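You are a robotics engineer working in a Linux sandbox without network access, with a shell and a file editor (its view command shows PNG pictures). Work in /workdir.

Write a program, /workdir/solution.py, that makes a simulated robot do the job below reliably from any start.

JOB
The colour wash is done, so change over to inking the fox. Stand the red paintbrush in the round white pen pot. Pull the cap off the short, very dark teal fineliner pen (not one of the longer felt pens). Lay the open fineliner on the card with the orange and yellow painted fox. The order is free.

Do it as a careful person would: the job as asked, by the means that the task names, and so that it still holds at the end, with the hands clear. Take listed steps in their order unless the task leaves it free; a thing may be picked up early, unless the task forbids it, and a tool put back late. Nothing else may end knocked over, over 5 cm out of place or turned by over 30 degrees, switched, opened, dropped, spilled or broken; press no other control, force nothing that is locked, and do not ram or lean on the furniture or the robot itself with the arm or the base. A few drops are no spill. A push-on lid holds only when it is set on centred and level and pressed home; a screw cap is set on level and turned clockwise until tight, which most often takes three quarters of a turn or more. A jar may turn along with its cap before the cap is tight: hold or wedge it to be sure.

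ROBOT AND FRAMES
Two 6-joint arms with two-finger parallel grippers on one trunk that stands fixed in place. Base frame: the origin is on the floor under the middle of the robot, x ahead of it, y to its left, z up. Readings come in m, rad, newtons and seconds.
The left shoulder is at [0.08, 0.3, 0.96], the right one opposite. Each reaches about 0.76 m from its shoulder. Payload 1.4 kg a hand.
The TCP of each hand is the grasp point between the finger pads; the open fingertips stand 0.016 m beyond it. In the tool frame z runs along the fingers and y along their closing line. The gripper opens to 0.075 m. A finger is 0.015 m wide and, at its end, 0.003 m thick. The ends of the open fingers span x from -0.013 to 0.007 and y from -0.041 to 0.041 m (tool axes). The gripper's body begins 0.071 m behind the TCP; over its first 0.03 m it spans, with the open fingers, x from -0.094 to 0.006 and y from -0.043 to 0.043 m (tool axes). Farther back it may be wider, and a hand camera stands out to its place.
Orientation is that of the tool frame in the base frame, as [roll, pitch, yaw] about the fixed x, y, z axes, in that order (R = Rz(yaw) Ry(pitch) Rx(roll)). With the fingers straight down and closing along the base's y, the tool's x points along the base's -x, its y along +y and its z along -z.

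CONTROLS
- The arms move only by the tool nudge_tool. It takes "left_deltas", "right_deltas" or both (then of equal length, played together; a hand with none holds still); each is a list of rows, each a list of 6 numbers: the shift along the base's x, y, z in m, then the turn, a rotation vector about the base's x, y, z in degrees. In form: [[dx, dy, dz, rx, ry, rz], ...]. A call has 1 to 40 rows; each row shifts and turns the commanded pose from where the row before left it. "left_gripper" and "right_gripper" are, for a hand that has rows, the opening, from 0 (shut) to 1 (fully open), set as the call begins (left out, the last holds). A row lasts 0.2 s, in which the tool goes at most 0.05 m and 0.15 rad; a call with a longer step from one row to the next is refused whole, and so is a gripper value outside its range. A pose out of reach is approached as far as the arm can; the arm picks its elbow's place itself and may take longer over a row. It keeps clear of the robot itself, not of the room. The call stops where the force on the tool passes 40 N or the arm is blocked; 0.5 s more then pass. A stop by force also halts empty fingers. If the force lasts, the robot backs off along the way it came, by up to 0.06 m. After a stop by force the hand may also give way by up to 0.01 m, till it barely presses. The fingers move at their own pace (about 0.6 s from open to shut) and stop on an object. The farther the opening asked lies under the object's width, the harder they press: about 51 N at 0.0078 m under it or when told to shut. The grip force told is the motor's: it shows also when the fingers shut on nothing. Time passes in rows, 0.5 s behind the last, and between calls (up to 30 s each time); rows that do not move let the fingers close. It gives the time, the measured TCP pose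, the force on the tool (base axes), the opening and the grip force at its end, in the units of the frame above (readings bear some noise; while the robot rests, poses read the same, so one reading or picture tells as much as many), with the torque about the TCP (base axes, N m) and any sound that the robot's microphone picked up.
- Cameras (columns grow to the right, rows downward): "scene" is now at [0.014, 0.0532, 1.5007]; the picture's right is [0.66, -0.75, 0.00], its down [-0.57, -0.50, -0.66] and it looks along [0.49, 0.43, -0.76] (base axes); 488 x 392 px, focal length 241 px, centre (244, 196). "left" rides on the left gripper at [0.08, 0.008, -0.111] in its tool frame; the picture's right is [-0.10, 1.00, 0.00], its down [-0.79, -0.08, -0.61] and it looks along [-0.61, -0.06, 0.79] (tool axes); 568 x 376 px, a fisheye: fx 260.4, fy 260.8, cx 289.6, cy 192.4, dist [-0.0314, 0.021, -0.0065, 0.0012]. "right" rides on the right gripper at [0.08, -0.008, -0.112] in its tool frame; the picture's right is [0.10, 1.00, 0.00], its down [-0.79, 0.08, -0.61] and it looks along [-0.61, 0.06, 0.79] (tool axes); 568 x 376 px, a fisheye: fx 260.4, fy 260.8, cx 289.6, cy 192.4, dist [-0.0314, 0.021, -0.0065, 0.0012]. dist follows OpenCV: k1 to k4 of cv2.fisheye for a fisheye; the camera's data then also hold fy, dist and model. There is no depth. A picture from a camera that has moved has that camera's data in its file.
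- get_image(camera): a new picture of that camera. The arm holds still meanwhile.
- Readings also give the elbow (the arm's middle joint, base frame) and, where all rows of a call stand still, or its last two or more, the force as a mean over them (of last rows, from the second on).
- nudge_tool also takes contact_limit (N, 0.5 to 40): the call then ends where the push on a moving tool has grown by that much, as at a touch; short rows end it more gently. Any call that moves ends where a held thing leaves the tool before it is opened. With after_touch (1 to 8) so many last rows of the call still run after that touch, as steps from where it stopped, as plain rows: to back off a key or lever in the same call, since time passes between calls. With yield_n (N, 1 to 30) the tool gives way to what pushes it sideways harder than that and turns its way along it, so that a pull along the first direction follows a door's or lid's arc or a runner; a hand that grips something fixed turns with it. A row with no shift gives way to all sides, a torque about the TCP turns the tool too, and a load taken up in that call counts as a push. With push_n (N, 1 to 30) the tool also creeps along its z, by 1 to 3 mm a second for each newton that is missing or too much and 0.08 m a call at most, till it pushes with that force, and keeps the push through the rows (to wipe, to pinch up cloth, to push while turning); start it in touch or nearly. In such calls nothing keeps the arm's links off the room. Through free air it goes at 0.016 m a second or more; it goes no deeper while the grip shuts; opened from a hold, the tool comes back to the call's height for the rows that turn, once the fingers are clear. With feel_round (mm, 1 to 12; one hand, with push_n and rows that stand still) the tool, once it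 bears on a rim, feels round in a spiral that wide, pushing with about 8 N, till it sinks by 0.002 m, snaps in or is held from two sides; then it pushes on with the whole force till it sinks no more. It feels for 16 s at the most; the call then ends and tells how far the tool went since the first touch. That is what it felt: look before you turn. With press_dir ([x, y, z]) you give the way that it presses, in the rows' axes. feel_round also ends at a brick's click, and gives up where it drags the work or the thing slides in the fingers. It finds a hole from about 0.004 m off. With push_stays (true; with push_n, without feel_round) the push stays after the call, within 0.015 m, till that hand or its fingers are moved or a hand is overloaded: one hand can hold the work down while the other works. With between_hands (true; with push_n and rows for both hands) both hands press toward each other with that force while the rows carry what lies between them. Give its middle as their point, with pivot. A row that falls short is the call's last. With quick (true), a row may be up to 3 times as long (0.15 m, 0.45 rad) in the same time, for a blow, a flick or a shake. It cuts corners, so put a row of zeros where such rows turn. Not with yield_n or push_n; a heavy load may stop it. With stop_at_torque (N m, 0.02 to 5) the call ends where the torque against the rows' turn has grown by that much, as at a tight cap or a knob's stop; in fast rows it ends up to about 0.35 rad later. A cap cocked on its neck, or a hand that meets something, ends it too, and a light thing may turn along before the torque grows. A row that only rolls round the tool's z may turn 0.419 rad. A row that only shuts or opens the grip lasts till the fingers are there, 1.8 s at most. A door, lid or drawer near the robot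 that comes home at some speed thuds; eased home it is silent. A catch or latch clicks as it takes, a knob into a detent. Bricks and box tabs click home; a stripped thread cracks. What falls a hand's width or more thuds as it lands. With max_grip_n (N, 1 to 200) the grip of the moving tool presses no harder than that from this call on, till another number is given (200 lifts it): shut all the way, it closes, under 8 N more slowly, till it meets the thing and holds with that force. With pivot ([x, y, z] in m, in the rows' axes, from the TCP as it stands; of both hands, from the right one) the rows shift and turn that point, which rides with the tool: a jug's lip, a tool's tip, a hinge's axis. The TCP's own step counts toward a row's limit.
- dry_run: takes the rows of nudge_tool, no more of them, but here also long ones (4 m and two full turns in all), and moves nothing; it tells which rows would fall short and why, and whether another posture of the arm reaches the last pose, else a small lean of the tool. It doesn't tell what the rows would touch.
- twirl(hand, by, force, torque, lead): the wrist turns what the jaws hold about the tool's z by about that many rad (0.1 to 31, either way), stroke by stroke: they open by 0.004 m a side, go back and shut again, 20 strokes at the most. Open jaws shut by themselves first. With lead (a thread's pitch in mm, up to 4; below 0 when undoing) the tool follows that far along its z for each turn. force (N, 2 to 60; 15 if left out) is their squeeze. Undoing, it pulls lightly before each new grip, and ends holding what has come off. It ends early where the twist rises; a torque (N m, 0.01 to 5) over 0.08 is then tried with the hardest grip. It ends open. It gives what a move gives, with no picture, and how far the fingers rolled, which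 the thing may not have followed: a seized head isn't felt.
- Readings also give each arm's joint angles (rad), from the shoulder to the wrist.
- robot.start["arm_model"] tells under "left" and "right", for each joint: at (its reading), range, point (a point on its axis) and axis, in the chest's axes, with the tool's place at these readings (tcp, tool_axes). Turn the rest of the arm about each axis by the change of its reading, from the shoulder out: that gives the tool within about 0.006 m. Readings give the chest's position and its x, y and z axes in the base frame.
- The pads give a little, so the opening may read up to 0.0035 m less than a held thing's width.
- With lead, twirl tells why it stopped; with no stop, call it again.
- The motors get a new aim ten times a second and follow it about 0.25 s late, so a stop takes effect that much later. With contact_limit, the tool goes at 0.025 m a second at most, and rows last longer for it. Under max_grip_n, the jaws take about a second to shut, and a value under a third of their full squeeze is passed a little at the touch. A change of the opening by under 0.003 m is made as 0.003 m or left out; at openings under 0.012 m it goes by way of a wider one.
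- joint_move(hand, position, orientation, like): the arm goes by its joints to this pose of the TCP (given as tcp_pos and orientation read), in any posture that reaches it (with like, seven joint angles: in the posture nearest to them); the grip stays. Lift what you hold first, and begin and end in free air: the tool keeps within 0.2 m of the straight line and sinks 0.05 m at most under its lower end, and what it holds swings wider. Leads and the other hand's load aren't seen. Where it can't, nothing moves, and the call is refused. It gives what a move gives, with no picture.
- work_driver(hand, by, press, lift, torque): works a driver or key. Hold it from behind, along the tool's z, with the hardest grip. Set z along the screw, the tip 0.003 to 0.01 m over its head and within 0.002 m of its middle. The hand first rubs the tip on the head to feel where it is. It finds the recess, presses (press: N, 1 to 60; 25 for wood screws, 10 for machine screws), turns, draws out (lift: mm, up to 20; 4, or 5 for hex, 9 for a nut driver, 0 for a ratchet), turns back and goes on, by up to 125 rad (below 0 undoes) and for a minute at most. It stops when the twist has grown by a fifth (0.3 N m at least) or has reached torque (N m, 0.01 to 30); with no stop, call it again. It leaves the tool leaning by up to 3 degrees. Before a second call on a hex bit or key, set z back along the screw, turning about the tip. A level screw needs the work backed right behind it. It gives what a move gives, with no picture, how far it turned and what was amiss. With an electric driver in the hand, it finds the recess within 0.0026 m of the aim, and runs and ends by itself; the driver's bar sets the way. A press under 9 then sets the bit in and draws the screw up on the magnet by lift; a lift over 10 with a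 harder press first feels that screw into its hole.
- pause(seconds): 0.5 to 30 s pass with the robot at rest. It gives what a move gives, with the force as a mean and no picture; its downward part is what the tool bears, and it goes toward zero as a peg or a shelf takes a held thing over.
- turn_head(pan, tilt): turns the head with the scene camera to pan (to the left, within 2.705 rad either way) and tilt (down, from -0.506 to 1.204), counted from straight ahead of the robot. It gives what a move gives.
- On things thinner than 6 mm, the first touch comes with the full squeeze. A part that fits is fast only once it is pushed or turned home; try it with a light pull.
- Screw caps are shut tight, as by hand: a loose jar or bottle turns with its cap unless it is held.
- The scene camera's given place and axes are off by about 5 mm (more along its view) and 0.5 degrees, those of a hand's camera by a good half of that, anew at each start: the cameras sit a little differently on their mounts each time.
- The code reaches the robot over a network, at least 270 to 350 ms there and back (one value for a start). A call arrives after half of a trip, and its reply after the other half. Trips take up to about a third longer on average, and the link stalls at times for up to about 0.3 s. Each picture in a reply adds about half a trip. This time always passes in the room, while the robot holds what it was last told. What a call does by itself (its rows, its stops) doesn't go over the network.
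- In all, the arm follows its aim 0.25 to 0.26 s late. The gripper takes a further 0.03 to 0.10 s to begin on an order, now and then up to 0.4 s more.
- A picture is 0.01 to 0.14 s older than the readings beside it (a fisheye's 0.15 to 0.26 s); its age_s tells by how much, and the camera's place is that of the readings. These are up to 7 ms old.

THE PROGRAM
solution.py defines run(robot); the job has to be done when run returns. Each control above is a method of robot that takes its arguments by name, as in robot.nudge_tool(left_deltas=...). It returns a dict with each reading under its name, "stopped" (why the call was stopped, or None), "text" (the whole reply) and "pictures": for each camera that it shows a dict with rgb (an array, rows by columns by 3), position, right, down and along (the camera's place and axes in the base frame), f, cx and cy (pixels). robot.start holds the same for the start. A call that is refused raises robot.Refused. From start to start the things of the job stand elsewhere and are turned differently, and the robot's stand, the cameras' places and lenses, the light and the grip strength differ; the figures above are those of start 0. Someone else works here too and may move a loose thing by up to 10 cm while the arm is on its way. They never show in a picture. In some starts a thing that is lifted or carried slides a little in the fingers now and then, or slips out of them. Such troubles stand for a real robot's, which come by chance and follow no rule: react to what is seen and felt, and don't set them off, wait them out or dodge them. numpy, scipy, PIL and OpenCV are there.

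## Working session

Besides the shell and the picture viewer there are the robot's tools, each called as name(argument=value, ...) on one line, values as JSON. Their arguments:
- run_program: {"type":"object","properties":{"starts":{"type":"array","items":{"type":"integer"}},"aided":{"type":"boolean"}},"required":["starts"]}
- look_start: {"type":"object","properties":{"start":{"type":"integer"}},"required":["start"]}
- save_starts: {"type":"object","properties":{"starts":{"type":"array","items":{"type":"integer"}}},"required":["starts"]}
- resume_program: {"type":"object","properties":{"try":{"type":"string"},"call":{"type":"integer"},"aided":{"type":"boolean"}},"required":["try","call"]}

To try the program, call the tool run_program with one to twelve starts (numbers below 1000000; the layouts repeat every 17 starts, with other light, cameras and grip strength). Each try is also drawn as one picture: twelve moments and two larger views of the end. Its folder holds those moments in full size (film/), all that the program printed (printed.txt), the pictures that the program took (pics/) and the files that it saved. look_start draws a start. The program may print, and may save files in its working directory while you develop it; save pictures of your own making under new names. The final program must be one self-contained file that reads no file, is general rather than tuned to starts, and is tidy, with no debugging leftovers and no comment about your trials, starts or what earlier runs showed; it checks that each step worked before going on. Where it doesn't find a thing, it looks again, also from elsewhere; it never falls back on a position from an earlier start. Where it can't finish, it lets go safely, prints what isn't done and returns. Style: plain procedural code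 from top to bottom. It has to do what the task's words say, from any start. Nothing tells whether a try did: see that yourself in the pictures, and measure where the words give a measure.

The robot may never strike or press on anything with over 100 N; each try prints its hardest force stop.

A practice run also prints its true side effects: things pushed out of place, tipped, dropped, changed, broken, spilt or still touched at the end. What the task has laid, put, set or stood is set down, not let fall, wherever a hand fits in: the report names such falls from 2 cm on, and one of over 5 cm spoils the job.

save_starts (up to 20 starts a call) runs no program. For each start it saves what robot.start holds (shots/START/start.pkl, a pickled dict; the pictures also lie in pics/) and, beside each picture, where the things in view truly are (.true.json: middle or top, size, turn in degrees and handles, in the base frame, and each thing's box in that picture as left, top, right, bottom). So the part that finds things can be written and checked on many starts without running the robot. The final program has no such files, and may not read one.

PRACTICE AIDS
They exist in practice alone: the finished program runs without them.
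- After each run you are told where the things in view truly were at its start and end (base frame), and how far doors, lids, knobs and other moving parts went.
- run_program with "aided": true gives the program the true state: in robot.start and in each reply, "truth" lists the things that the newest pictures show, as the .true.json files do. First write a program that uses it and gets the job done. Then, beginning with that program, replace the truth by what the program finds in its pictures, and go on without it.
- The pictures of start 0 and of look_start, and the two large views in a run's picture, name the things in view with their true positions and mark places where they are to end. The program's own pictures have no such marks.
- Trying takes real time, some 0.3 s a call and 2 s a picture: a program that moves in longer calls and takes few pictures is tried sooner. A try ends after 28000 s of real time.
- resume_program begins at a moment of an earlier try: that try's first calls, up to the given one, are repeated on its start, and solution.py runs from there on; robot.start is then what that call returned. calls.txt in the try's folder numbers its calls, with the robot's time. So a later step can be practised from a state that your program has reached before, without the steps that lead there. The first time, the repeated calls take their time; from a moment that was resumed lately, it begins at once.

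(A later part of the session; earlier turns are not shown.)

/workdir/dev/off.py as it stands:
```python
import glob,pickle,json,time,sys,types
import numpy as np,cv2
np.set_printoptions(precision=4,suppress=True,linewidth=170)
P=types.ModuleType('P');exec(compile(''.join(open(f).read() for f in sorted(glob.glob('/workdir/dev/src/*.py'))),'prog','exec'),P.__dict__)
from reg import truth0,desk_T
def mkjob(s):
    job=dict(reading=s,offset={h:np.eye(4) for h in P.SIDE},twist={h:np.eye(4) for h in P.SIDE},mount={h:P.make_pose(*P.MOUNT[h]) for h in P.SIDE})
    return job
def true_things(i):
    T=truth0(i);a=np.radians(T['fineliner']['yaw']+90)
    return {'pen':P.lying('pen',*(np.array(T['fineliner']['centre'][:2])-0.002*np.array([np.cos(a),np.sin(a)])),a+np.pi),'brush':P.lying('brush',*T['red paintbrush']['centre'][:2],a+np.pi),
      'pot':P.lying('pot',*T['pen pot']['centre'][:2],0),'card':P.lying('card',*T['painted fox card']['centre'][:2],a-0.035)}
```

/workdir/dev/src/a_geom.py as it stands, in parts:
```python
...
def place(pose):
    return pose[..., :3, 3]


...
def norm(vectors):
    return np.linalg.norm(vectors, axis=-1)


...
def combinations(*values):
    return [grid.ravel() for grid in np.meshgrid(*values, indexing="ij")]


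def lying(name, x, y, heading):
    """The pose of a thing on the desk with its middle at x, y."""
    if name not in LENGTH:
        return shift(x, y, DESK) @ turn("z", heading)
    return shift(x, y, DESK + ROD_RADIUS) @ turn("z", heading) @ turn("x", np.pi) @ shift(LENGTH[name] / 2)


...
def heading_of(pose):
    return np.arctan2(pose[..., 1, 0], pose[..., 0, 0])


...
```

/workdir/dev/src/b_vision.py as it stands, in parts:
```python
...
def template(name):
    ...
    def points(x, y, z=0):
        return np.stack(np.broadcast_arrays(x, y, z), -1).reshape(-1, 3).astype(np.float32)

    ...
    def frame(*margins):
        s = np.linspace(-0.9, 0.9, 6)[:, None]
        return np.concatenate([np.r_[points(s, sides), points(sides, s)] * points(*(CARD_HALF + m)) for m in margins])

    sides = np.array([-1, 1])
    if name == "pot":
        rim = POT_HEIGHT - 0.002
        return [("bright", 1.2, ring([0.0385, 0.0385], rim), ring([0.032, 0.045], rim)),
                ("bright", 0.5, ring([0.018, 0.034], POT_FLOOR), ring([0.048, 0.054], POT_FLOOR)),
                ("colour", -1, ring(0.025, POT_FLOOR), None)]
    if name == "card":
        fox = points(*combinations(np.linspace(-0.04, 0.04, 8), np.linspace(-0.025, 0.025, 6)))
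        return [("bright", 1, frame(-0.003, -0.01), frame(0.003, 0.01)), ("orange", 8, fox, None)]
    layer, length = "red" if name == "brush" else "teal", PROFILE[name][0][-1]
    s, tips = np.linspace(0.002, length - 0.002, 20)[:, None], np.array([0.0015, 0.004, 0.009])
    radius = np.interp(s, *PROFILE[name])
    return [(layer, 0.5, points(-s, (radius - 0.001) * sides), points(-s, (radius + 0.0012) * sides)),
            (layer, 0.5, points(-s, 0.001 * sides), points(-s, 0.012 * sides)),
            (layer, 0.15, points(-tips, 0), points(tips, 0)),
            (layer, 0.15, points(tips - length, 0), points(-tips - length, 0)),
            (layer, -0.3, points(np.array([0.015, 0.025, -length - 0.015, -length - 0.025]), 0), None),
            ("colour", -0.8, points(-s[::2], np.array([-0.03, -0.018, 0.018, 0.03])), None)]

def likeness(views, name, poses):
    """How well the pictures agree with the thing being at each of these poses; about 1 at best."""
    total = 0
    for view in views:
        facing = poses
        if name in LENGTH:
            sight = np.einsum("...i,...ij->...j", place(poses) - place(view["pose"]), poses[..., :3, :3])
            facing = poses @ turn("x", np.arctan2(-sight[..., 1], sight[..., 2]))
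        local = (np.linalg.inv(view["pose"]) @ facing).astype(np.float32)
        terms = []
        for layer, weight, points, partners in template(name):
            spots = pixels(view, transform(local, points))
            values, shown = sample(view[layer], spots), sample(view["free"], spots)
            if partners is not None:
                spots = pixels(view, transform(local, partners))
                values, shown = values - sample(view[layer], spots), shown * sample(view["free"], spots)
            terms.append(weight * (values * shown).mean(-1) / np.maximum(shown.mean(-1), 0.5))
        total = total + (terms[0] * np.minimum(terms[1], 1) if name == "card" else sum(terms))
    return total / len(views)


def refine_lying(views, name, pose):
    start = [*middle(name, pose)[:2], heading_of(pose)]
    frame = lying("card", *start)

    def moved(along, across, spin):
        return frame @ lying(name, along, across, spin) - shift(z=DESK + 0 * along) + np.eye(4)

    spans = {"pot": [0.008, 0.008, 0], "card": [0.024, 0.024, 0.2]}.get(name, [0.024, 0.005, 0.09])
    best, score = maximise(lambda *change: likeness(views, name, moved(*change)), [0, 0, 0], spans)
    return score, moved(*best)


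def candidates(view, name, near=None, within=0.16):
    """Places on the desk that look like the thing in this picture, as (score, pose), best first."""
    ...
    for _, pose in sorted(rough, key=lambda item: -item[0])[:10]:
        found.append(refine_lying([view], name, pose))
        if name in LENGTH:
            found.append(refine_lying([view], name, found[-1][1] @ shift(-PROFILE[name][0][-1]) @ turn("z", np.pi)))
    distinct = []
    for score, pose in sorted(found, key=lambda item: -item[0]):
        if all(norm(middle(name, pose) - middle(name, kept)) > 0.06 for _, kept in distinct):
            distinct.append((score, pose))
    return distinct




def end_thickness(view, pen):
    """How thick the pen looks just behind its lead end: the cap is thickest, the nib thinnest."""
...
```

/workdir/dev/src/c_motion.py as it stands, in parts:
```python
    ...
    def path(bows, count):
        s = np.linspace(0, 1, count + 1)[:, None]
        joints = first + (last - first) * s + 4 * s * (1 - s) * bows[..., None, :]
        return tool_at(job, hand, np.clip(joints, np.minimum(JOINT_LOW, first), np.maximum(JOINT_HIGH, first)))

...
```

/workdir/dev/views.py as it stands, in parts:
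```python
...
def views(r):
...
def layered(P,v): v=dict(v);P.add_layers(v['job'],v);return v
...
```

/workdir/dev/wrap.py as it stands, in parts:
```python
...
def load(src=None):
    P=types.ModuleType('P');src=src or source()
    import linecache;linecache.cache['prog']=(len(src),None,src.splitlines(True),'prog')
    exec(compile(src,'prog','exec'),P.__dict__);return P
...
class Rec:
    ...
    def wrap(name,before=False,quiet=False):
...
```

```bash
cd /workdir && cat dev/src/e_skills.py dev/src/f_run.py
```

```text
# ---------------------------------------------------------------- picking up and putting down

def holder_of(job, *names):
    return next((hand for hand, load in job["held"].items() if load and load[0] in names), None)


def plan_put(job, hand, load, rods, dislike):
    """Cost and the best of these poses for laying the load down, rolled about its axis to suit the arm."""
    index, roll = combinations(np.arange(len(rods)), np.radians(np.arange(-50, 51, 10)))
    rods = rods[index] @ turn("x", roll)
    poses = resting(rods @ np.linalg.inv(load[1]), RELEASE_OPENING)
    cost, best = cheapest(job, hand, poses, dislike[index] + 2 * roll ** 2, RELEASE_OPENING, load)
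    return cost, rods[best]


def plan_on_desk(job, hand, load):
    """A place on the bare desk near the hand, with the lead end toward the robot if that can be had."""
    spots, size = MAP[::15, ::15].reshape(-1, 3), LENGTH[load[0]] / 2
    room = room_at(job, spots)
    for name, reach in (("pot", 0.08), ("card", 0.09), ("brush", 0.08)):
        if name in job["things"] and name != load[0]:
            room = np.minimum(room, norm(spots - middle(name, job["things"][name])) - reach)
    dislike = 4 * tightness(room - size / 2, size / 2 + 0.06) + 3 * norm(spots - place(tool(job, hand)))
    dislike += 3 * np.abs(spots[:, 1])
    index, heading = combinations(np.argsort(dislike)[:40], np.radians(np.arange(0, 360, 20)))
    rods = lying(load[0], spots[index, 0], spots[index, 1], heading)
    return plan_put(job, hand, load, rods, dislike[index] + 20 * size * (1 + np.cos(heading)))


def plan_on_card(job, hand, load):
    """A place on the card that leaves both ends of the pen well inside its edges."""
    x, y, heading = combinations(np.arange(-0.04, 0.041, 0.01), np.arange(-0.03, 0.031, 0.01), np.radians(np.arange(0, 360, 10)))
    ends = np.abs(np.c_[x, y]) + LENGTH[load[0]] / 2 * np.abs(np.c_[np.cos(heading), np.sin(heading)])
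    spare = (CARD_HALF - ends).min(1)
    card = job["things"]["card"]
    middles = transform(card, np.c_[x, y, 0 * x])
    rods = lying(load[0], middles[:, 0], middles[:, 1], heading + heading_of(card))
    return plan_put(job, hand, load, rods, 25 * np.hypot(x, y) + 80 * np.maximum(0.018 - spare, 0))


def plan_in_pot(job, hand, load):
    """The brush standing on its handle in the middle of the pot, leaning a little away from the hand."""
    bearing, lean = combinations(np.radians(np.arange(-180, 180, 10)), np.radians(np.arange(8, 30, 3)))
    rods = (job["things"]["pot"] @ turn("z", bearing) @ shift(-POT_HEIGHT / 2 * np.tan(lean), 0, POT_FLOOR)
            @ turn("y", np.pi / 2 + lean))
    poses = rods @ np.linalg.inv(load[1])
    entry = shift(z=TRAVEL_HEIGHT - DESK) @ poses
    cost, best = cheapest(job, hand, poses, 10 * (lean - 0.25) ** 2 + strain(job, hand, entry), PICK_OPENING)
    return cost, rods[best]


def plan_pick(job, name, plan_onward):
    """Hand and tool pose, in the rod's frame, for a grip that also suits the next step where there is one."""
    rod, rolls, plans = job["things"][name], np.radians(np.arange(-24, 25, 4)), []
    for backward in (0, 1):
        for hand, lean in zip(*combinations(list(SIDE), np.radians([-25, -12, 0, 12, 25, 40]))):
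            reach = LENGTH[name] / 2 if backward else GRIP_AT[name]
            grip = shift(z=PINCH) @ turn("y", lean) @ turn("z", np.pi * backward) @ shift(reach)
            grasps = turn("x", rolls) @ np.linalg.inv(grip)
            cost, best = cheapest(job, hand, rod @ grasps, 8 * rolls ** 2 + 2 * lean ** 2, PICK_OPENING)
            if cost < 20:
                usable = name == "open pen" or not backward
                onward = min(plan_onward(job, hand, (name, grip))[0], 30) if usable else 30
                plans.append((cost + onward, str(hand), grasps[best]))
    if not plans:
        raise RuntimeError(f"neither hand can get at the {name}")
    return min(plans, key=lambda plan: plan[0])[1:]


def hover(job, hand, pose, width=None):
    """Goes to above a low pose and makes sure that the pot has not come in the way. Gives the hand's picture."""
    load = job["held"][hand]
    travel(job, hand, raised(job, hand, pose, load), width)
    view = look(job, hand)
    if "pot" in job["things"] and not job["potted"]:
        spot(job, [view, look(job, "scene")], "pot")
    if gap_to_room(job, *body(job, hand, pose, load=load)) < -0.002:
        raise RuntimeError("the pot is in the hand's way")
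    return view


def pick_up(job, name, plan_onward):
    """Takes a rod off the desk, looking at it again on the way down."""
    park_both(job)
    hand, grasp = plan_pick(job, name, plan_onward)
    view = hover(job, hand, job["things"][name] @ grasp, PICK_OPENING)
    for height, tolerance in ((0.04, 0.008), (0.012, 0.004)):
        settle(job, hand, shift(z=height) @ job["things"][name] @ grasp, tolerance, step=height / 2)
        check_unmoved(job, [look(job, hand)], name, 2 * tolerance)
    goal = job["things"][name] @ grasp
    glide(job, hand, resting(goal, PICK_OPENING), step=0.006)
    set_grip(job, hand, RELEASE_OPENING)
    glide(job, hand, shift(z=-0.003) @ goal, step=0.006)
    set_grip(job, hand, 0)
    if not 0.005 < opening(job, hand) < 0.013:
        set_grip(job, hand, PICK_OPENING)
        raise RuntimeError(f"the fingers did not close on the {name}")
    grip = np.linalg.inv(tool(job, hand)) @ job["things"][name]
    slant, backward = np.arctan(-grip[2, 0] / grip[0, 0]), grip[0, 0] < 0
    job["held"][hand] = name, shift(grip[0, 3], 0, grip[2, 3]) @ turn("y", slant) @ turn("z", np.pi * backward)
    job["handled"].add(name)
    glide(job, hand, shift(z=0.03) @ tool(job, hand), step=0.008)
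    rise(job, hand)


def let_go(job, hand, width=RELEASE_OPENING):
    """Opens the fingers a little and draws them back."""
    unload(job, hand)
    set_grip(job, hand, width)
    lift, back = np.array([0, 4, 8, 8, 8, 8, 8, 8]) / 1000, np.array([0, 0, 2, 10, 20, 30, 40, 50]) / 1000
    nudge(job, {hand: shift(z=lift) @ tool(job, hand) @ shift(z=-back)})
    rise(job, hand)


def lay_down(job, hand, rod, onto=None):
    """Lays the load at this pose, following the thing that it is to lie on."""
    def goal():
        return resting(rod @ np.linalg.inv(job["held"][hand][1]), RELEASE_OPENING)

    hover(job, hand, goal())
    settle(job, hand, shift(z=0.045) @ goal(), 0.008)
    view = look(job, hand)
    if onto:
        before = place(job["things"][onto])
        check_unmoved(job, [view], onto, 0.015)
        rod = shift(*place(job["things"][onto]) - before) @ rod
        measure_load(job, hand, [view])
    settle(job, hand, shift(z=0.012) @ goal(), 0.004, step=0.01)
    glide(job, hand, goal(), step=0.004, still=1)
    let_go(job, hand)


def put_on_desk(job, hand):
    park(job, OTHER[hand])
    cost, rod = plan_on_desk(job, hand, job["held"][hand])
    if cost == np.inf:
        raise RuntimeError("no free place on the desk is within reach")
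    lay_down(job, hand, rod)


# ---------------------------------------------------------------- the cap

def cap_grasp(roll, lean):
    """The pulling tool's pose in the pen's frame."""
    return shift(-0.008) @ turn("x", roll) @ turn("y", -lean) @ shift(0.001, 0, -0.005)


def plan_pull(job, holder):
    """The pen's pose in the air, and the other hand's grasp on its cap, that leave both arms room to pull."""
    puller, grip = OTHER[holder], job["held"][holder][1]
    x, y, heading, roll, spread, lean = combinations(
        np.arange(0.28, 0.58, 0.04), np.arange(-0.2, 0.33, 0.04), np.radians(np.arange(120, 241, 15)),
        np.radians([15, 30, 45, 60, 75]), np.radians([90, 110]), np.radians([20, 35]))
    pens = shift(x, y, TRAVEL_HEIGHT + 0.035) @ turn("z", heading) @ turn("x", np.pi + SIDE[holder] * roll)
    grasps = cap_grasp(SIDE[puller] * spread, lean)
    costs = (roll - spread / 2) ** 2 + spread + lean
    for along in (-0.12, -0.06, 0, 0.05):
        below = place(pens @ shift(along))
        costs += 8 * np.maximum(0.08 - room_at(job, below), 0)
        if "pot" in job["things"]:
            costs += 8 * np.maximum(0.08 - norm(below[:, :2] - place(job["things"]["pot"])[:2]), 0)
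    apart = np.array([[0], [0.1]])
    tools = {holder: pens @ shift(-apart) @ np.linalg.inv(grip), puller: pens @ shift(apart) @ grasps}
    costs += sum(strain(job, hand, tools[hand]).sum(0) for hand in SIDE)
    best = np.argsort(costs)[:200]
    arms = [body(job, hand, tools[hand][:, best], PICK_OPENING) for hand in SIDE]
    cramped = tightness(gap_between(*arms), 0.02) + sum(tightness(gap_to_room(job, *arm), 0.04) for arm in arms)
    costs = costs[best] + cramped.sum(0)
    return costs.min(), pens[best[costs.argmin()]], grasps[best[costs.argmin()]]


def held_end_thickness(job, hand):
    view = look(job, hand)
    return end_thickness(view, measure_load(job, hand, [view]))


def take_cap(job, holder):
    """Holds the pen out and closes the other hand on its cap. Gives the cap's pose in that hand."""
    puller = OTHER[holder]
    park(job, puller)
    rise(job, holder)
    cap_is_out = held_end_thickness(job, holder) > CAP_THICKNESS and job["held"][holder][1][0, 3] > 0.04
    cost, pen, grasp = plan_pull(job, holder)
    if cost > 30 or not cap_is_out:
        put_on_desk(job, holder)
        raise RuntimeError("the cap can't be reached with this grip on the pen")
    travel(job, holder, pen @ np.linalg.inv(job["held"][holder][1]))
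    pen = measure_load(job, holder, [look(job, holder)])
    travel(job, puller, pen @ grasp @ shift(z=-0.08), PICK_OPENING)
    for back, tolerance in ((0.028, 0.004), (0, 0.002), (0, 0.002)):
        pen = measure_load(job, holder, [look(job, holder), look(job, puller)])
        settle(job, puller, pen @ grasp @ shift(z=-back), tolerance, step=0.008)
    set_grip(job, puller, 0)
    return np.linalg.inv(cap_grasp(0, np.arcsin(-grasp[0, 2])))


def pull_cap(job, holder):
    """Draws the hands apart along the pen, stroke by stroke, and sorts out what each then holds."""
    puller, cap_grip = OTHER[holder], take_cap(job, holder)
    pen_grip, job["held"][holder], job["pulled"] = job["held"][holder][1], None, True
    axis, between = (tool(job, holder) @ pen_grip)[:3, 0], place(tool(job, puller) - tool(job, holder))

    def draw(distance, count):
        way = np.linspace([0, 0, 0], distance * axis, count + 1).T
        nudge(job, {puller: shift(*way), holder: shift(*-way)}, still=1, may_stop=True)

    def holds(hand):
        return opening(job, hand) > EMPTY_OPENING

    drawn, apart, popped = 0, 0, False
    while drawn < 0.13 and apart < 0.045 and holds(holder) and holds(puller) and not job["reading"]["stopped"]:
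        draw(0.015, 4)
        drawn += 0.015
        apart = (place(tool(job, puller) - tool(job, holder)) - between) @ axis
        popped |= "pop" in job["reading"]["text"]
    stuck = apart < 0.03 and holds(holder) and holds(puller)
    if stuck and not job["reading"]["stopped"]:
        draw(-drawn, 12)
    if stuck or not holds(puller):
        set_grip(job, puller, PICK_OPENING)
        glide(job, puller, tool(job, puller) @ shift(z=-0.06), may_stop=True)
    job["held"][holder] = "pen", pen_grip
    thickness = held_end_thickness(job, holder) if holds(holder) else np.inf
    job["uncapped"] = (popped and not stuck) or thickness < NIB_THICKNESS
    if job["uncapped"]:
        job["held"][holder] = "open pen", pen_grip @ shift(LENGTH["open pen"] - LENGTH["pen"])
    if opening(job, puller) < RELEASE_OPENING:
        job["held"][puller] = "cap" if job["uncapped"] or holds(holder) else "pen", cap_grip
    if not holds(holder):
        unload(job, holder)
        raise RuntimeError("the pen was drawn out of the holding hand")
    if not job["uncapped"]:
        raise RuntimeError("the cap did not come off")


# ---------------------------------------------------------------- the job

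def do_fineliner(job):
    """Uncaps the fineliner and lays it on the card, going on from however far that has got."""
    if not holder_of(job, "pen", "open pen", "cap"):
        find(job, "card")
        pick_up(job, find_pen(job), plan_on_card)
    if holder_of(job, "pen") and not holder_of(job, "cap"):
        pull_cap(job, holder_of(job, "pen"))
    if holder_of(job, "cap"):
        put_on_desk(job, holder_of(job, "cap"))
    hand = holder_of(job, "open pen")
    if hand is None:
        return
    park_both(job)
    spot(job, [look(job, "scene")], "card")
    cost, rod = plan_on_card(job, hand, job["held"][hand])
    if cost > 30:
        put_on_desk(job, hand)
        raise RuntimeError("the card is out of reach with this grip")
    lay_down(job, hand, rod, onto="card")


def check_pen(job):
    """Whether the open fineliner is seen to lie on the card."""
    if not job["uncapped"] or any(job["held"].values()):
        return False
    find(job, "card")
    card = job["things"]["card"]
    if not spot(job, look_at(job, place(card)), "open pen", place(card)):
        return False
    points = transform(np.linalg.inv(card) @ job["things"]["open pen"], np.linspace([0, 0, 0], [-LENGTH["open pen"], 0, 0], 3))
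    return bool(np.all((CARD_HALF - np.abs(points[:, :2])).min(1) > [-0.012, 0.015, -0.012]))


def do_brush(job):
    """Stands the brush in the pot, going on from however far that has got. The free hand watches from the side."""
    if not holder_of(job, "brush"):
        find(job, "pot")
        find(job, "brush")
        pick_up(job, "brush", plan_in_pot)
    hand = holder_of(job, "brush")
    park_both(job)
    cost, rod = plan_in_pot(job, hand, job["held"][hand])
    if cost > 30:
        put_on_desk(job, hand)
        raise RuntimeError("the pot is out of reach with this grip")
    rod = shift(*-place(job["things"]["pot"])) @ rod

    def goal(height):
        return shift(z=height) @ shift(*place(job["things"]["pot"])) @ rod @ np.linalg.inv(job["held"][hand][1])

    travel(job, hand, goal(POT_HEIGHT + 0.04))
    look(job, hand)
    look_at(job, place(job["things"]["pot"]) + [0, 0, POT_HEIGHT + 0.01])
    for height in (POT_HEIGHT + 0.012, 0.04, 0.012):
        views = [look(job, "scene"), look(job, OTHER[hand])]
        check_unmoved(job, views, "pot", 0.015)
        measure_load(job, hand, [view for view in views if view["sure"]], play=0.012)
        settle(job, hand, goal(height), 0.004, step=0.008)
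    glide(job, hand, goal(0), step=0.004, still=1)
    job["potted"] = True
    let_go(job, hand, PICK_OPENING)


def standing_score(job, views):
    """How well the pictures agree with the brush standing on the pot's floor and leaning on its rim."""
    def score(bearing, x, y):
        foot = np.stack([x, y, POT_FLOOR + 0 * x], -1)
        up = place(turn("z", bearing) @ shift(POT_RADIUS - 0.007, 0, POT_HEIGHT)) - foot
        slant = turn("z", np.arctan2(up[:, 1], up[:, 0])) @ turn("y", np.pi / 2 + np.arccos(up[:, 2] / norm(up)))
        return likeness(views, "brush", job["things"]["pot"] @ shift(*foot.T) @ slant)

    return max(maximise(score, [bearing, 0, 0], [0.5, 0.024, 0.024], rounds=3)[1] for bearing in np.arange(0, 6.2, 1.05))


def check_brush(job):
    """Whether the brush is seen to stand in the pot."""
    if "brush" not in job["handled"] or any(job["held"].values()):
        return False
    views = [find(job, "pot")] + look_at(job, place(job["things"]["pot"]) + [0, 0, POT_HEIGHT])
    job["potted"] = standing_score(job, views) > 0.25
    return job["potted"]


def get_ready(job):
    """Folds the arms away, fits the hand cameras' mounts and maps the desk."""
    robot = job["robot"]
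    robot.turn_head(pan=0.1, tilt=1.0)
    for hand in SIDE:
        glide(job, hand, shift(z=0.04) @ tool(job, hand), step=0.015)
        park(job, hand)
        pictures = [robot.start["pictures"][hand], robot.get_image(camera=hand)["pictures"][hand]]
        job["mount"][hand] = fit_mount(hand, pictures, opening(job, hand))
    scene = look(job, "scene")
    map_desk(job, scene)
    for name in ("pot", "brush"):
        for _, pose in candidates(scene, name)[:1]:
            job["things"][name] = pose


def achieve(job, work, is_done):
    """Works at one part of the job until it is seen to be done or the tries are used up; ends with empty hands."""
    for _ in range(8):
        try:
            if is_done(job):
                return True
            work(job)
        except (RuntimeError, job["robot"].Refused) as trouble:
            print(f"Trying again: {trouble}.")
        except LookupError as trouble:
            print(f"Giving up: {trouble}.")
            break
    for hand in SIDE:
        if job["held"][hand]:
            put_on_desk(job, hand)
    return False


def run(robot):
    job = {"robot": robot, "reading": robot.start, "things": {}, "held": dict.fromkeys(SIDE),
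           "handled": set(), "pulled": False, "uncapped": False, "potted": False,
           "offset": dict.fromkeys(SIDE, shift(z=-0.015)), "twist": dict.fromkeys(SIDE, np.eye(4)),
           "mount": {hand: make_pose(*MOUNT[hand]) for hand in SIDE}}
    get_ready(job)
    pen_done = achieve(job, do_fineliner, check_pen)
    brush_done = achieve(job, do_brush, check_brush)
    park_both(job)
    print(pen_done, brush_done)
```

```bash
cd /workdir && cat dev/wrap.py dev/use_dev.sh dev/lg.sh dev/views.py; ls dev runs | head -80
```

```text
"""dev wrapper: runs the program from a snapshot of dev/src, traces it, records all calls (truth is stripped before the program sees it)"""
import sys,os,glob,types,pickle,time,traceback
import numpy as np
np.set_printoptions(precision=4,suppress=True,linewidth=200)
def source(): return ''.join(open(f).read() for f in sorted(glob.glob('/workdir/dev/src/*.py')))
def load(src=None):
    P=types.ModuleType('P');src=src or source()
    import linecache;linecache.cache['prog']=(len(src),None,src.splitlines(True),'prog')
    exec(compile(src,'prog','exec'),P.__dict__);return P
NAMES={'pen':'fineliner','open pen':'fineliner','cap':'fineliner cap','brush':'red paintbrush','pot':'pen pot','card':'painted fox card'}
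class Rec:
    def __init__(s,robot,out):
        s.r=robot;s.Refused=robot.Refused;s.log=[('start',{},robot.start)];s.out=out;s.truth={};s.start=s.strip(robot.start)
    def strip(s,r):
        for t in r.get('truth') or []: s.truth[t['name']]=t
        return {k:v for k,v in r.items() if k!='truth'}
    def __getattr__(s,name):
        def f(**kw):
            try: r=getattr(s.r,name)(**kw)
            except s.Refused as e: s.out('REFUSED',name,e);raise
            s.log.append((name,kw,r))
            if name!='get_image':
                extra=[l for l in r['text'].split('\n') if not l.startswith(('left_','right_','chest','head','t:','left joints','right joints'))]
                o=f"#{len(s.log)-1} t{r['t']:.0f} {name}"
                for h in('left','right'):
                    if h+'_deltas' in kw:
                        o+=f" {h[0]} n{len(kw[h+'_deltas'])} d{np.round(np.sum(kw[h+'_deltas'],0)[:3]*1000).astype(int)} p{np.array(r[h+'_tcp_pos'])} F{np.round(r[h+'_contact_force'])} w{r[h+'_grip_width']*1000:.1f}"+(f" g{kw[h+'_gripper']*75:.0f}" if h+'_gripper' in kw else '')
                s.out('      ',o,'STOPPED '+str(r['stopped']) if r['stopped'] else '',('TEXT',extra) if extra else '')
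            return s.strip(r)
        return f
def fmt(v):
    if isinstance(v,np.ndarray):
        if v.shape==(4,4): return f"<{v[:3,3]} x{np.round(v[:3,0],2)} z{np.round(v[:3,2],2)}>"
        return str(v) if v.size<7 else f'arr{v.shape}'
    if isinstance(v,dict): return 'view:'+v['camera'] if 'camera' in v else ''
    if isinstance(v,(tuple,list)): return '('+', '.join(map(fmt,v))+')'
    if isinstance(v,(float,np.floating)): return f'{v:.3f}'
    if callable(v): return v.__name__
    return str(v)
def trace(P,rec,out,hook=None):
    st={'depth':0,'quiet':0}
    def wrap(name,before=False,quiet=False):
        if not hasattr(P,name): return
        f=getattr(P,name)
        def g(*a,**k):
            if st['quiet']: return f(*a,**k)
            if isinstance(a[0],dict) and 'robot' in a[0]: st['job']=a[0]
            args=' '.join(fmt(x) for x in a if not(isinstance(x,np.ndarray) and x.ndim==2 and not before))
            if before: out(' '*st['depth']+name.upper(),args)
            st['depth']+=1;st['quiet']+=quiet;t=time.process_time()
            try: r=f(*a,**k)
            finally: st['depth']-=1;st['quiet']-=quiet
            job=st.get('job');more=''
            if name=='look':
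                r['n']=len(rec.log)-1;more=f"#{r['n']}"
                if a[1]!='scene': more+=f" {'sure' if r['sure'] else 'UNSURE'} off{np.round(P.place(job['offset'][a[1]])*1000,1)} tw{np.round(np.degrees(P.turn_between(np.eye(4),job['twist'][a[1]])),1)} at {fmt(P.tool(job,a[1]))}"
            if name=='spot':
                n=a[2];T=rec.truth.get(NAMES[n])
                if n in job['things']:
                    p=job['things'][n];more=f"{P.middle(n,p)[:2]} h{np.degrees(P.heading_of(p)):.0f} scores {[round(float(P.likeness([v],n,p)),2) for v in a[1]]}"
                if T: more+=f" true {T['centre'][:2]} yaw {T['yaw']}"
            if name=='measure_load':
                n=job['held'][a[1]][0];T=rec.truth.get(NAMES[n]);more=f"mid {P.middle(n,r)}"+(f" true {T['centre']} tilt {T['tilt']} yaw {T['yaw']}" if T else '')
            if name.startswith('plan_') and name not in('plan_pick','plan_pull'): more=f"q{np.round(P.solve(job,a[1],r[1])[0],2)}"
            if not before: out(' '*st['depth']+name,args,'->',fmt(r) if name!='look' else '',more,f'[{time.process_time()-t:.1f}s]' if time.process_time()-t>1 else '')
            if hook: hook(name,job,a,r)
            return r
        g.__name__=name;setattr(P,name,g)
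    for n in 'do_fineliner do_brush find pick_up pull_cap put_on_desk lower let_go check_pen check_brush'.split(): wrap(n,True)
    for n in 'look spot fit_load measure_load end_thickness fit_mount standing_score'.split(): wrap(n)
    for n in 'plan_pick plan_pull plan_on_desk plan_on_card plan_in_pot'.split(): wrap(n,quiet=True)
    P.print=lambda *a:(out('PRINT',*a),print(*a))
    return st
def snap(job,v,rec):
    j={k:dict(job[k]) for k in('things','held','offset','twist','mount')};j['reading']={k:x for k,x in job['reading'].items() if k!='pictures'};j['potted']=job['potted']
    return dict({k:x for k,x in v.items() if not(isinstance(x,np.ndarray) and x.dtype!=np.uint8 and x.size>100)},job=j,truth=dict(rec.truth))
def run(robot):
    V={}
    def hook(name,job,a,r):
        if name=='look': V[r['n']]=snap(job,r,rec)
    f=open('dbg.txt','w');out=lambda *a:print(*a,file=f,flush=True)
    src=open('/workdir/dev/snapshot.py').read();open('prog.txt','w').write(src)
    P=load(src);rec=Rec(robot,out);st=trace(P,rec,out,hook)
    try: P.run(rec)
    except Exception: out(traceback.format_exc());print('CRASH',traceback.format_exc()[-300:])
    finally: pickle.dump(rec.log,open('log.pkl','wb'));pickle.dump((V,{k:st['job'].get(k) for k in('grain','mapped','room')}),open('views.pkl','wb'))
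class Replay:
    class Refused(Exception): pass
    def __init__(s,log): s.log=log;s.start=log[0][2];s.i=0
    def __getattr__(s,name):
        def f(**kw):
            s.i+=1
            if s.i>=len(s.log) or s.log[s.i][0]!=name or set(kw)!=set(s.log[s.i][1]) or kw.get('camera')!=s.log[s.i][1].get('camera'): raise KeyboardInterrupt(f'diverged at {s.i}')
            return s.log[s.i][2]
        return f
def replay(d,hook=None,out=lambda *a:None,src=None):
    P=load(src or open(d+'/prog.txt').read());rec=Rec(Replay(pickle.load(open(d+'/log.pkl','rb'))),out)
    st=trace(P,rec,out,(lambda *a:hook(P,rec,*a)) if hook else None);P.print=out
    try: P.run(rec)
    except (KeyboardInterrupt,Exception) as e: print('replay end',repr(e))
    return P,st['job']
cat /workdir/dev/src/*.py > /workdir/dev/snapshot.py
python3 -m py_compile /workdir/dev/snapshot.py
printf "import sys\nsys.path.insert(0,'/workdir/dev')\nimport wrap\ndef run(robot):\n    wrap.run(robot)\n" > /workdir/solution.py
# lg.sh run 'from-regex' nlines [nomoves]
f=$(ls -d /workdir/runs/${1%%_*}_start${1##*_})/dbg.txt
awk -v r="$2" '$0~r{p=1} p' $f | { if [ -n "$4" ]; then grep -v '^       #\|fit_load'; else grep -v fit_load; fi; } | head -$3 | sed -e 's/ x\[[^]]*\] z\[[^]]*\]>/>/g' -e 's/nudge_tool //' -e 's/  */ /g' -e 's/view://g' -e 's/ tw\[[^]]*\]//' | cut -c1-190
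"""replays a run and caches its views + snapshots"""
import sys,os,pickle,copy;sys.path.insert(0,'/workdir/dev')
import wrap,numpy as np,cv2,glob
from mont import mont
def rd(r): return r if '/' in r else sorted(glob.glob('/workdir/runs/'+r.replace('_','*_start')))[-1]
def views(r):
    d=rd(r);f=d+'/views.pkl'
    if not os.path.exists(f):
        V={}
        def hook(P,rec,name,job,a,r):
            if name=='look': V[r['n']]=wrap.snap(job,r,rec)
        P,job=wrap.replay(d,hook);pickle.dump((V,{k:job[k] for k in('grain','mapped','room')}),open(f,'wb'))
    V,M=pickle.load(open(f,'rb'))
    for v in V.values(): v['job'].update(M)
    return V
def layered(P,v): v=dict(v);P.add_layers(v['job'],v);return v
def bgr(v,g=0.7): return np.ascontiguousarray((255*(v['rgb'][...,::-1]/255.)**g).astype(np.uint8))
def grey(l): return cv2.cvtColor(np.clip(l*255,0,255).astype(np.uint8),cv2.COLOR_GRAY2BGR)
def draw(P,im,v,name,pose,col=(0,255,255)):
    if name in P.LENGTH:
        for k,p in enumerate(P.project(v,P.transform(pose,np.array([[0,0,0],[-P.LENGTH[name],0,0.]])))): cv2.circle(im,tuple(int(round(x)) for x in p),5-2*k,col,1)
    else:
        for p in P.project(v,P.transform(pose,P.template(name)[0][2])): cv2.circle(im,tuple(int(round(x)) for x in p),1,col,1)
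def label(im,t): cv2.putText(im,str(t),(3,14),0,0.5,(0,255,255),1);return im
def show(ims,cols=3,scale=1.0):
    if os.path.exists('/workdir/tmp/a.png'): os.remove('/workdir/tmp/a.png')
    mont(ims,'/workdir/tmp/a.png',cols,scale)
dev:
__pycache__
aid.py
col.py
e2.py
e3.py
fing.py
fric.py
hand.pkl
kin0.py
lg.sh
lib0.py
map2.pkl
mkmap.py
mont.py
mount.py
mount2.py
mount3.py
off.py
reg.py
snapshot.py
src
t1.py
t2.py
t3.py
t4.py
t5.py
t6.py
use_dev.sh
views.py
wrap.py

runs:
002_start10
003_start10
003_start27
003_start8
004_start10
007_start10
008_start0
008_start10
008_start9
009_start1
009_start12
009_start13
009_start14
009_start16
009_start2
009_start3
009_start4
009_start5
009_start6
009_start7
009_start8
```

```bash
cd /workdir && cat dev/t2.py dev/t6.py; python3 - <<'E'
import sys;sys.path.insert(0,'dev')
from views import *
V=views('009_14')
v=V[max(V)]
for k,t in v['truth'].items(): print(k,t['centre'],t.get('size'),t['yaw'])
E
```

```text
from off import *
for i in range(int(sys.argv[1]),int(sys.argv[2])):
    s=pickle.load(open(f'../shots/{i}/start.pkl','rb'));job=mkjob(s);v=P.make_view(job,'scene',s['pictures']['scene']);T=true_things(i);o=f'{i:2d} ';t=time.time()
    for n in T:
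        C=P.candidates(v,n);d=[P.norm(P.middle(n,p)-P.middle(n,T[n])) for _,p in C];k=int(np.argmin(d))
        ok=d[k]<0.07;oth=max([c[0] for j,c in enumerate(C) if j!=k or not ok]+[-1])
        o+=f"| {n} {'#%d'%k if ok else '--'} {C[k][0]:.2f}/{oth:5.2f} {d[k]*1000:3.0f}mm"+(f" {np.degrees((P.heading_of(C[k][1])-P.heading_of(T[n])+np.pi)%(2*np.pi)-np.pi):4.0f}" if n in P.LENGTH else '')
    print(o,f'{time.time()-t:.1f}s')
from views import *
import re
P=wrap.load()
for d in sorted(sum([glob.glob(f'/workdir/runs/{a}_*') for a in sys.argv[1:]],[])):
    L=pickle.load(open(d+'/log.pkl','rb'));txt=open(d+'/dbg.txt').read()
    m=re.search(r'plan_on_card  .*?LET_GO  (\w+).*?#(\d+)',txt,re.S)
    if not m: continue
    h,n=m[1],int(m[2]);r=[x[2] for x in L[:n] if 't' in x[2] and h+'_tcp_pos' in x[2]][-1];p=P.read_pose({'reading':r},h);t0=t=r['t'];o=[];last=None
    for name,kw,x in L[n:]:
        t=x.get('t',t);T={a['name']:a for a in x.get('truth') or []}
        if 'fineliner' in T:
            c=np.array(T['fineliner']['centre'])
            if last is None: c0=c
            if last is None or np.linalg.norm(c-last)>0.0025: o.append(f'{t-t0:.0f}s:{np.linalg.norm((c-c0)[:2])*1000:.0f}');last=c
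    print(d[14:],f'beta {np.degrees(np.arcsin(p[2,1])):.0f} lean {np.degrees(np.arcsin(-p[2,0])):.0f}',' '.join(o[:14]),f'end {t-t0:.0f}s')
red paintbrush [0.422, -0.074, 0.84] [0.009, 0.009, 0.184] 1.0
pen pot [0.404, -0.077, 0.809] [0.08, 0.08, 0.098] -35.0
fineliner [0.712, 0.184, 0.766] [0.01, 0.01, 0.112] 172.0
painted fox card [0.6, 0.214, 0.76] [0.105, 0.148, 0.0] -47.0
clear ruler [0.429, 0.295, 0.761] [0.16, 0.021, 0.002] -15.0
dark red pen cap [0.44, 0.316, 0.764] [0.008, 0.008, 0.029] -101.0
scarlet pen cap [0.395, 0.377, 0.764] [0.008, 0.008, 0.029] -112.0
salmon pen cap [0.448, 0.367, 0.764] [0.008, 0.008, 0.029] -100.0
scarlet felt pen [0.46, 0.351, 0.764] [0.008, 0.008, 0.157] -112.0
dark red felt pen [0.509, 0.302, 0.764] [0.008, 0.008, 0.157] -101.0
salmon felt pen [0.517, 0.355, 0.764] [0.008, 0.008, 0.157] -100.0
pencil [0.255, 0.297, 0.764] [0.172, 0.008, 0.008] -42.0
pencil sketch card [0.291, 0.402, 0.76] [0.105, 0.148, 0.0] -41.0
orange felt pen [0.571, 0.323, 0.764] [0.008, 0.008, 0.157] 73.0
plum felt pen [0.547, 0.452, 0.766] [0.008, 0.008, 0.157] 173.0
violet felt pen [0.557, 0.451, 0.766] [0.008, 0.008, 0.157] 173.0Traceback (most recent call last):
  File "<stdin>", line 5, in <module>
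KeyError: 'yaw'
```

View /workdir/start0/pics/000_scene.png

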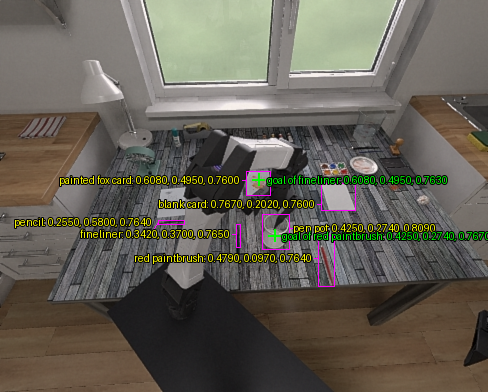

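```bash
cd /workdir/dev && python3 - <<'E'
import re
f='src/b_vision.py';s=open(f).read()
s=s.replace('''    if name == "card":
        fox = points(*combinations(np.linspace(-0.04, 0.04, 8), np.linspace(-0.025, 0.025, 6)))
        return [("bright", 1, frame(-0.003, -0.01), frame(0.003, 0.01)), ("orange", 8, fox, None)]
''','''    if name == "card":
        return [("bright", 1, frame(-0.003, -0.01), frame(0.003, 0.01))]
    if name == "fox":
        return [("orange", 12, points(*combinations(np.linspace(-0.045, 0.045, 19), np.linspace(-0.03, 0.03, 13))), None)]
''')
s=s.replace('''        terms = []
        for layer''','''        for layer''')
s=s.replace('''            terms.append(weight * (values * shown).mean(-1) / np.maximum(shown.mean(-1), 0.5))
        total = total + (terms[0] * np.minimum(terms[1], 1) if name == "card" else sum(terms))
''','''            total = total + weight * (values * shown).mean(-1) / np.maximum(shown.mean(-1), 0.5)
''')
s=s.replace('''    return score, moved(*best)

''','''    if name == "card":
        score *= min(likeness(views, "fox", moved(*best)), 1)
    return score, moved(*best)

''')
s=s.replace('''    return distinct




def''','''    return distinct


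def''')
open(f,'w').write(s)
E
cat > t7.py <<'E'
from views import *
P=wrap.load()
for d in sorted(sum([glob.glob(f'/workdir/runs/{a}_*') for a in sys.argv[1:]],[])):
    V=views(d);o=d[14:]+' '
    for n,v in V.items():
        if v['camera']!='scene' or 'painted fox card' not in v['truth']: continue
        v=layered(P,v);T=v['truth']['painted fox card'];C=P.candidates(v,'card')
        tp=P.lying('card',*T['centre'][:2],np.radians(T['yaw']+90))
        if not C: o+='| none';continue
        s,p=C[0];e=np.linalg.norm(P.place(p)[:2]-T['centre'][:2])
        o+=f"|{s:.2f}/{C[1][0] if len(C)>1 else 0:.2f} g{P.likeness([v],'fox',tp):.1f} {e*1000:.0f} {(np.degrees(P.heading_of(p))-T['yaw'])%180-90:.0f}"
    print(o[:230])
E
python3 t7.py 008 009
```

```text
008_start0 |0.93/0.18 g2.1 14 0|0.93/0.18 g2.1 14 0|0.94/0.17 g2.1 14 0|0.94/0.10 g2.0 14 -0|0.93/0.32 g2.0 12 2|0.92/0.15 g1.9 13 2|0.94/0.15 g1.9 14 0|0.88/0.18 g1.5 14 0|0.89/0.18 g1.5 14 0|0.17/0.02 g0.0 440 21|0.33/0.06 g0.0 
008_start10 |0.91/0.31 g2.7 9 1|0.91/0.32 g2.7 9 1|0.91/0.33 g2.7 9 1|0.91/0.31 g2.5 9 1|0.91/0.31 g2.7 9 1|0.91/0.31 g2.6 9 1|0.95/0.32 g3.1 8 -0|0.93/0.32 g2.6 7 1|0.94/0.31 g2.6 7 1|0.93/0.30 g2.5 7 1|0.69/0.57 g2.6 21 -86|0.95
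008_start9 |0.84/0.26 g2.4 7 2|0.83/0.26 g2.3 7 2|0.84/0.47 g2.4 7 2|0.21/0.17 g0.0 683 -43|0.90/0.31 g2.2 8 -2|0.86/0.19 g2.2 8 -1|0.84/0.22 g2.4 7 1|0.56/0.27 g1.6 27 -89|0.40/0.26 g1.6 21 29|0.49/0.40 g1.6 239 43|0.50/0.48 g0.4
009_start1 |0.95/0.30 g3.1 9 0|0.95/0.30 g3.1 9 0|0.95/0.30 g3.1 9 0|0.22/0.21 g0.0 545 -90|0.44/0.20 g0.0 359 -87|0.21/0.18 g0.0 948 46|0.95/0.30 g3.0 9 0|0.66/0.27 g2.0 27 -86|0.65/0.28 g2.0 27 -86|0.65/0.28 g2.0 27 -86|0.64/0.2
009_start12 |0.92/0.34 g2.8 6 1|0.92/0.33 g2.7 6 1|0.92/0.34 g2.8 6 1|0.92/0.26 g2.5 6 1|0.38/0.35 g0.5 487 -43|0.91/0.31 g2.7 6 1|0.95/0.25 g2.6 6 1|0.85/0.32 g2.5 5 0|0.85/0.33 g2.5 5 0|0.85/0.27 g2.5 5 0|0.85/0.32 g2.7 5 0|0.79
009_start13 |0.89/0.30 g2.5 9 0|0.89/0.28 g2.5 9 0|0.89/0.29 g2.5 9 0|0.89/0.19 g2.3 9 0|0.85/0.42 g2.0 11 4|0.89/0.19 g2.3 9 0|0.93/0.19 g2.4 9 -0|0.87/0.24 g1.8 9 0|0.87/0.22 g1.8 9 0|0.87/0.23 g1.8 9 0|0.87/0.34 g1.9 9 0|0.37/0
009_start14 |0.91/0.27 g2.3 4 1|0.91/0.30 g2.3 4 1|0.91/0.30 g2.3 4 1|0.29/0.25 g0.0 327 -3|0.85/0.33 g2.6 4 1|0.93/0.30 g2.2 3 1|0.90/0.30 g2.3 4 1|0.48/0.26 g2.3 25 -87|0.49/0.26 g2.2 25 -88|0.49/0.30 g2.3 25 -88|0.25/0.20 g0.0 
009_start16 |1.02/0.31 g2.4 5 1|1.01/0.31 g2.4 5 1|1.01/0.31 g2.4 5 1|1.00/0.14 g2.3 5 0|0.99/0.34 g2.8 5 1|0.98/0.27 g2.7 5 1|1.00/0.31 g2.4 5 1|0.61/0.31 g1.9 26 -88|0.61/0.31 g1.9 26 -88|0.61/0.31 g1.9 26 -88|0.60/0.27 g1.9 25 
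009_start2 |0.79/0.29 g2.6 19 1|0.80/0.32 g2.5 19 1|0.79/0.34 g2.5 19 1|0.79/0.31 g2.5 20 1|0.49/0.38 g1.4 19 -14|0.80/0.32 g2.5 19 1|0.83/0.24 g2.4 18 1|0.79/0.32 g2.2 19 1|0.79/0.30 g2.2 19 1|0.79/0.34 g2.2 19 1|0.79/0.34 g2.3 1
009_start3 |0.86/0.30 g2.0 18 1|0.86/0.30 g2.0 18 1|0.86/0.30 g2.0 18 1|0.89/0.29 g1.8 17 0|0.88/0.22 g1.9 18 1|0.86/0.29 g1.9 18 1|0.90/0.20 g1.8 17 -0|0.87/0.30 g1.9 17 0|0.87/0.30 g1.9 18 0|0.87/0.30 g1.9 18 0|0.87/0.29 g2.0 17
009_start4 |0.87/0.37 g2.6 13 0|0.87/0.43 g2.6 13 0|0.88/0.34 g2.5 13 0|0.89/0.35 g2.5 13 0|0.27/0.17 g0.3 17 4|0.26/0.24 g0.3 497 84|0.88/0.30 g2.3 13 0|0.87/0.37 g2.3 13 -0|0.87/0.42 g2.3 13 -0|0.86/0.37 g2.3 13 -0|0.85/0.36 g2.
009_start5 |0.94/0.49 g3.1 16 1|0.94/0.49 g3.1 16 1|0.94/0.49 g3.1 16 1|0.67/0.45 g0.0 353 -15|0.31/0.19 g0.0 750 0|0.26/0.15 g0.0 722 7|0.97/0.25 g3.1 16 1|0.90/0.49 g2.8 15 2|0.90/0.48 g2.8 15 2|0.90/0.49 g2.8 15 2|0.90/0.22 g2.
009_start6 |0.93/0.30 g2.8 4 1|0.93/0.30 g2.8 4 1|0.93/0.30 g2.8 4 1|0.34/0.26 g0.0 490 -52|0.25/0.25 g0.0 492 69|0.20/0.07 g0.0 490 73|0.97/0.20 g3.3 4 0|0.93/0.31 g2.1 4 1|0.93/0.32 g2.1 4 1|0.93/0.30 g2.1 4 1|0.93/0.23 g2.1 4 1
009_start7 |0.95/0.37 g2.6 5 1|0.95/0.39 g2.7 5 0|0.95/0.38 g2.7 5 0|0.95/0.34 g2.5 5 1|0.82/0.37 g2.8 25 -89|0.95/0.36 g2.7 5 1|0.98/0.35 g2.7 5 0|0.58/0.35 g1.9 24 -88|0.58/0.36 g2.0 24 -88|0.58/0.36 g2.0 24 -88|0.58/0.35 g2.0 2
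009_start8 |0.94/0.50 g3.0 10 2|0.95/0.51 g3.1 10 2|0.95/0.50 g3.0 10 2|0.95/0.46 g2.9 9 1|0.95/0.33 g3.1 10 2|0.94/0.47 g2.9 10 2|0.96/0.40 g3.1 10 2|0.92/0.50 g2.5 9 2|0.92/0.51 g2.5 10 2|0.92/0.51 g2.5 9 2|0.92/0.34 g2.6 9 2|0.
```

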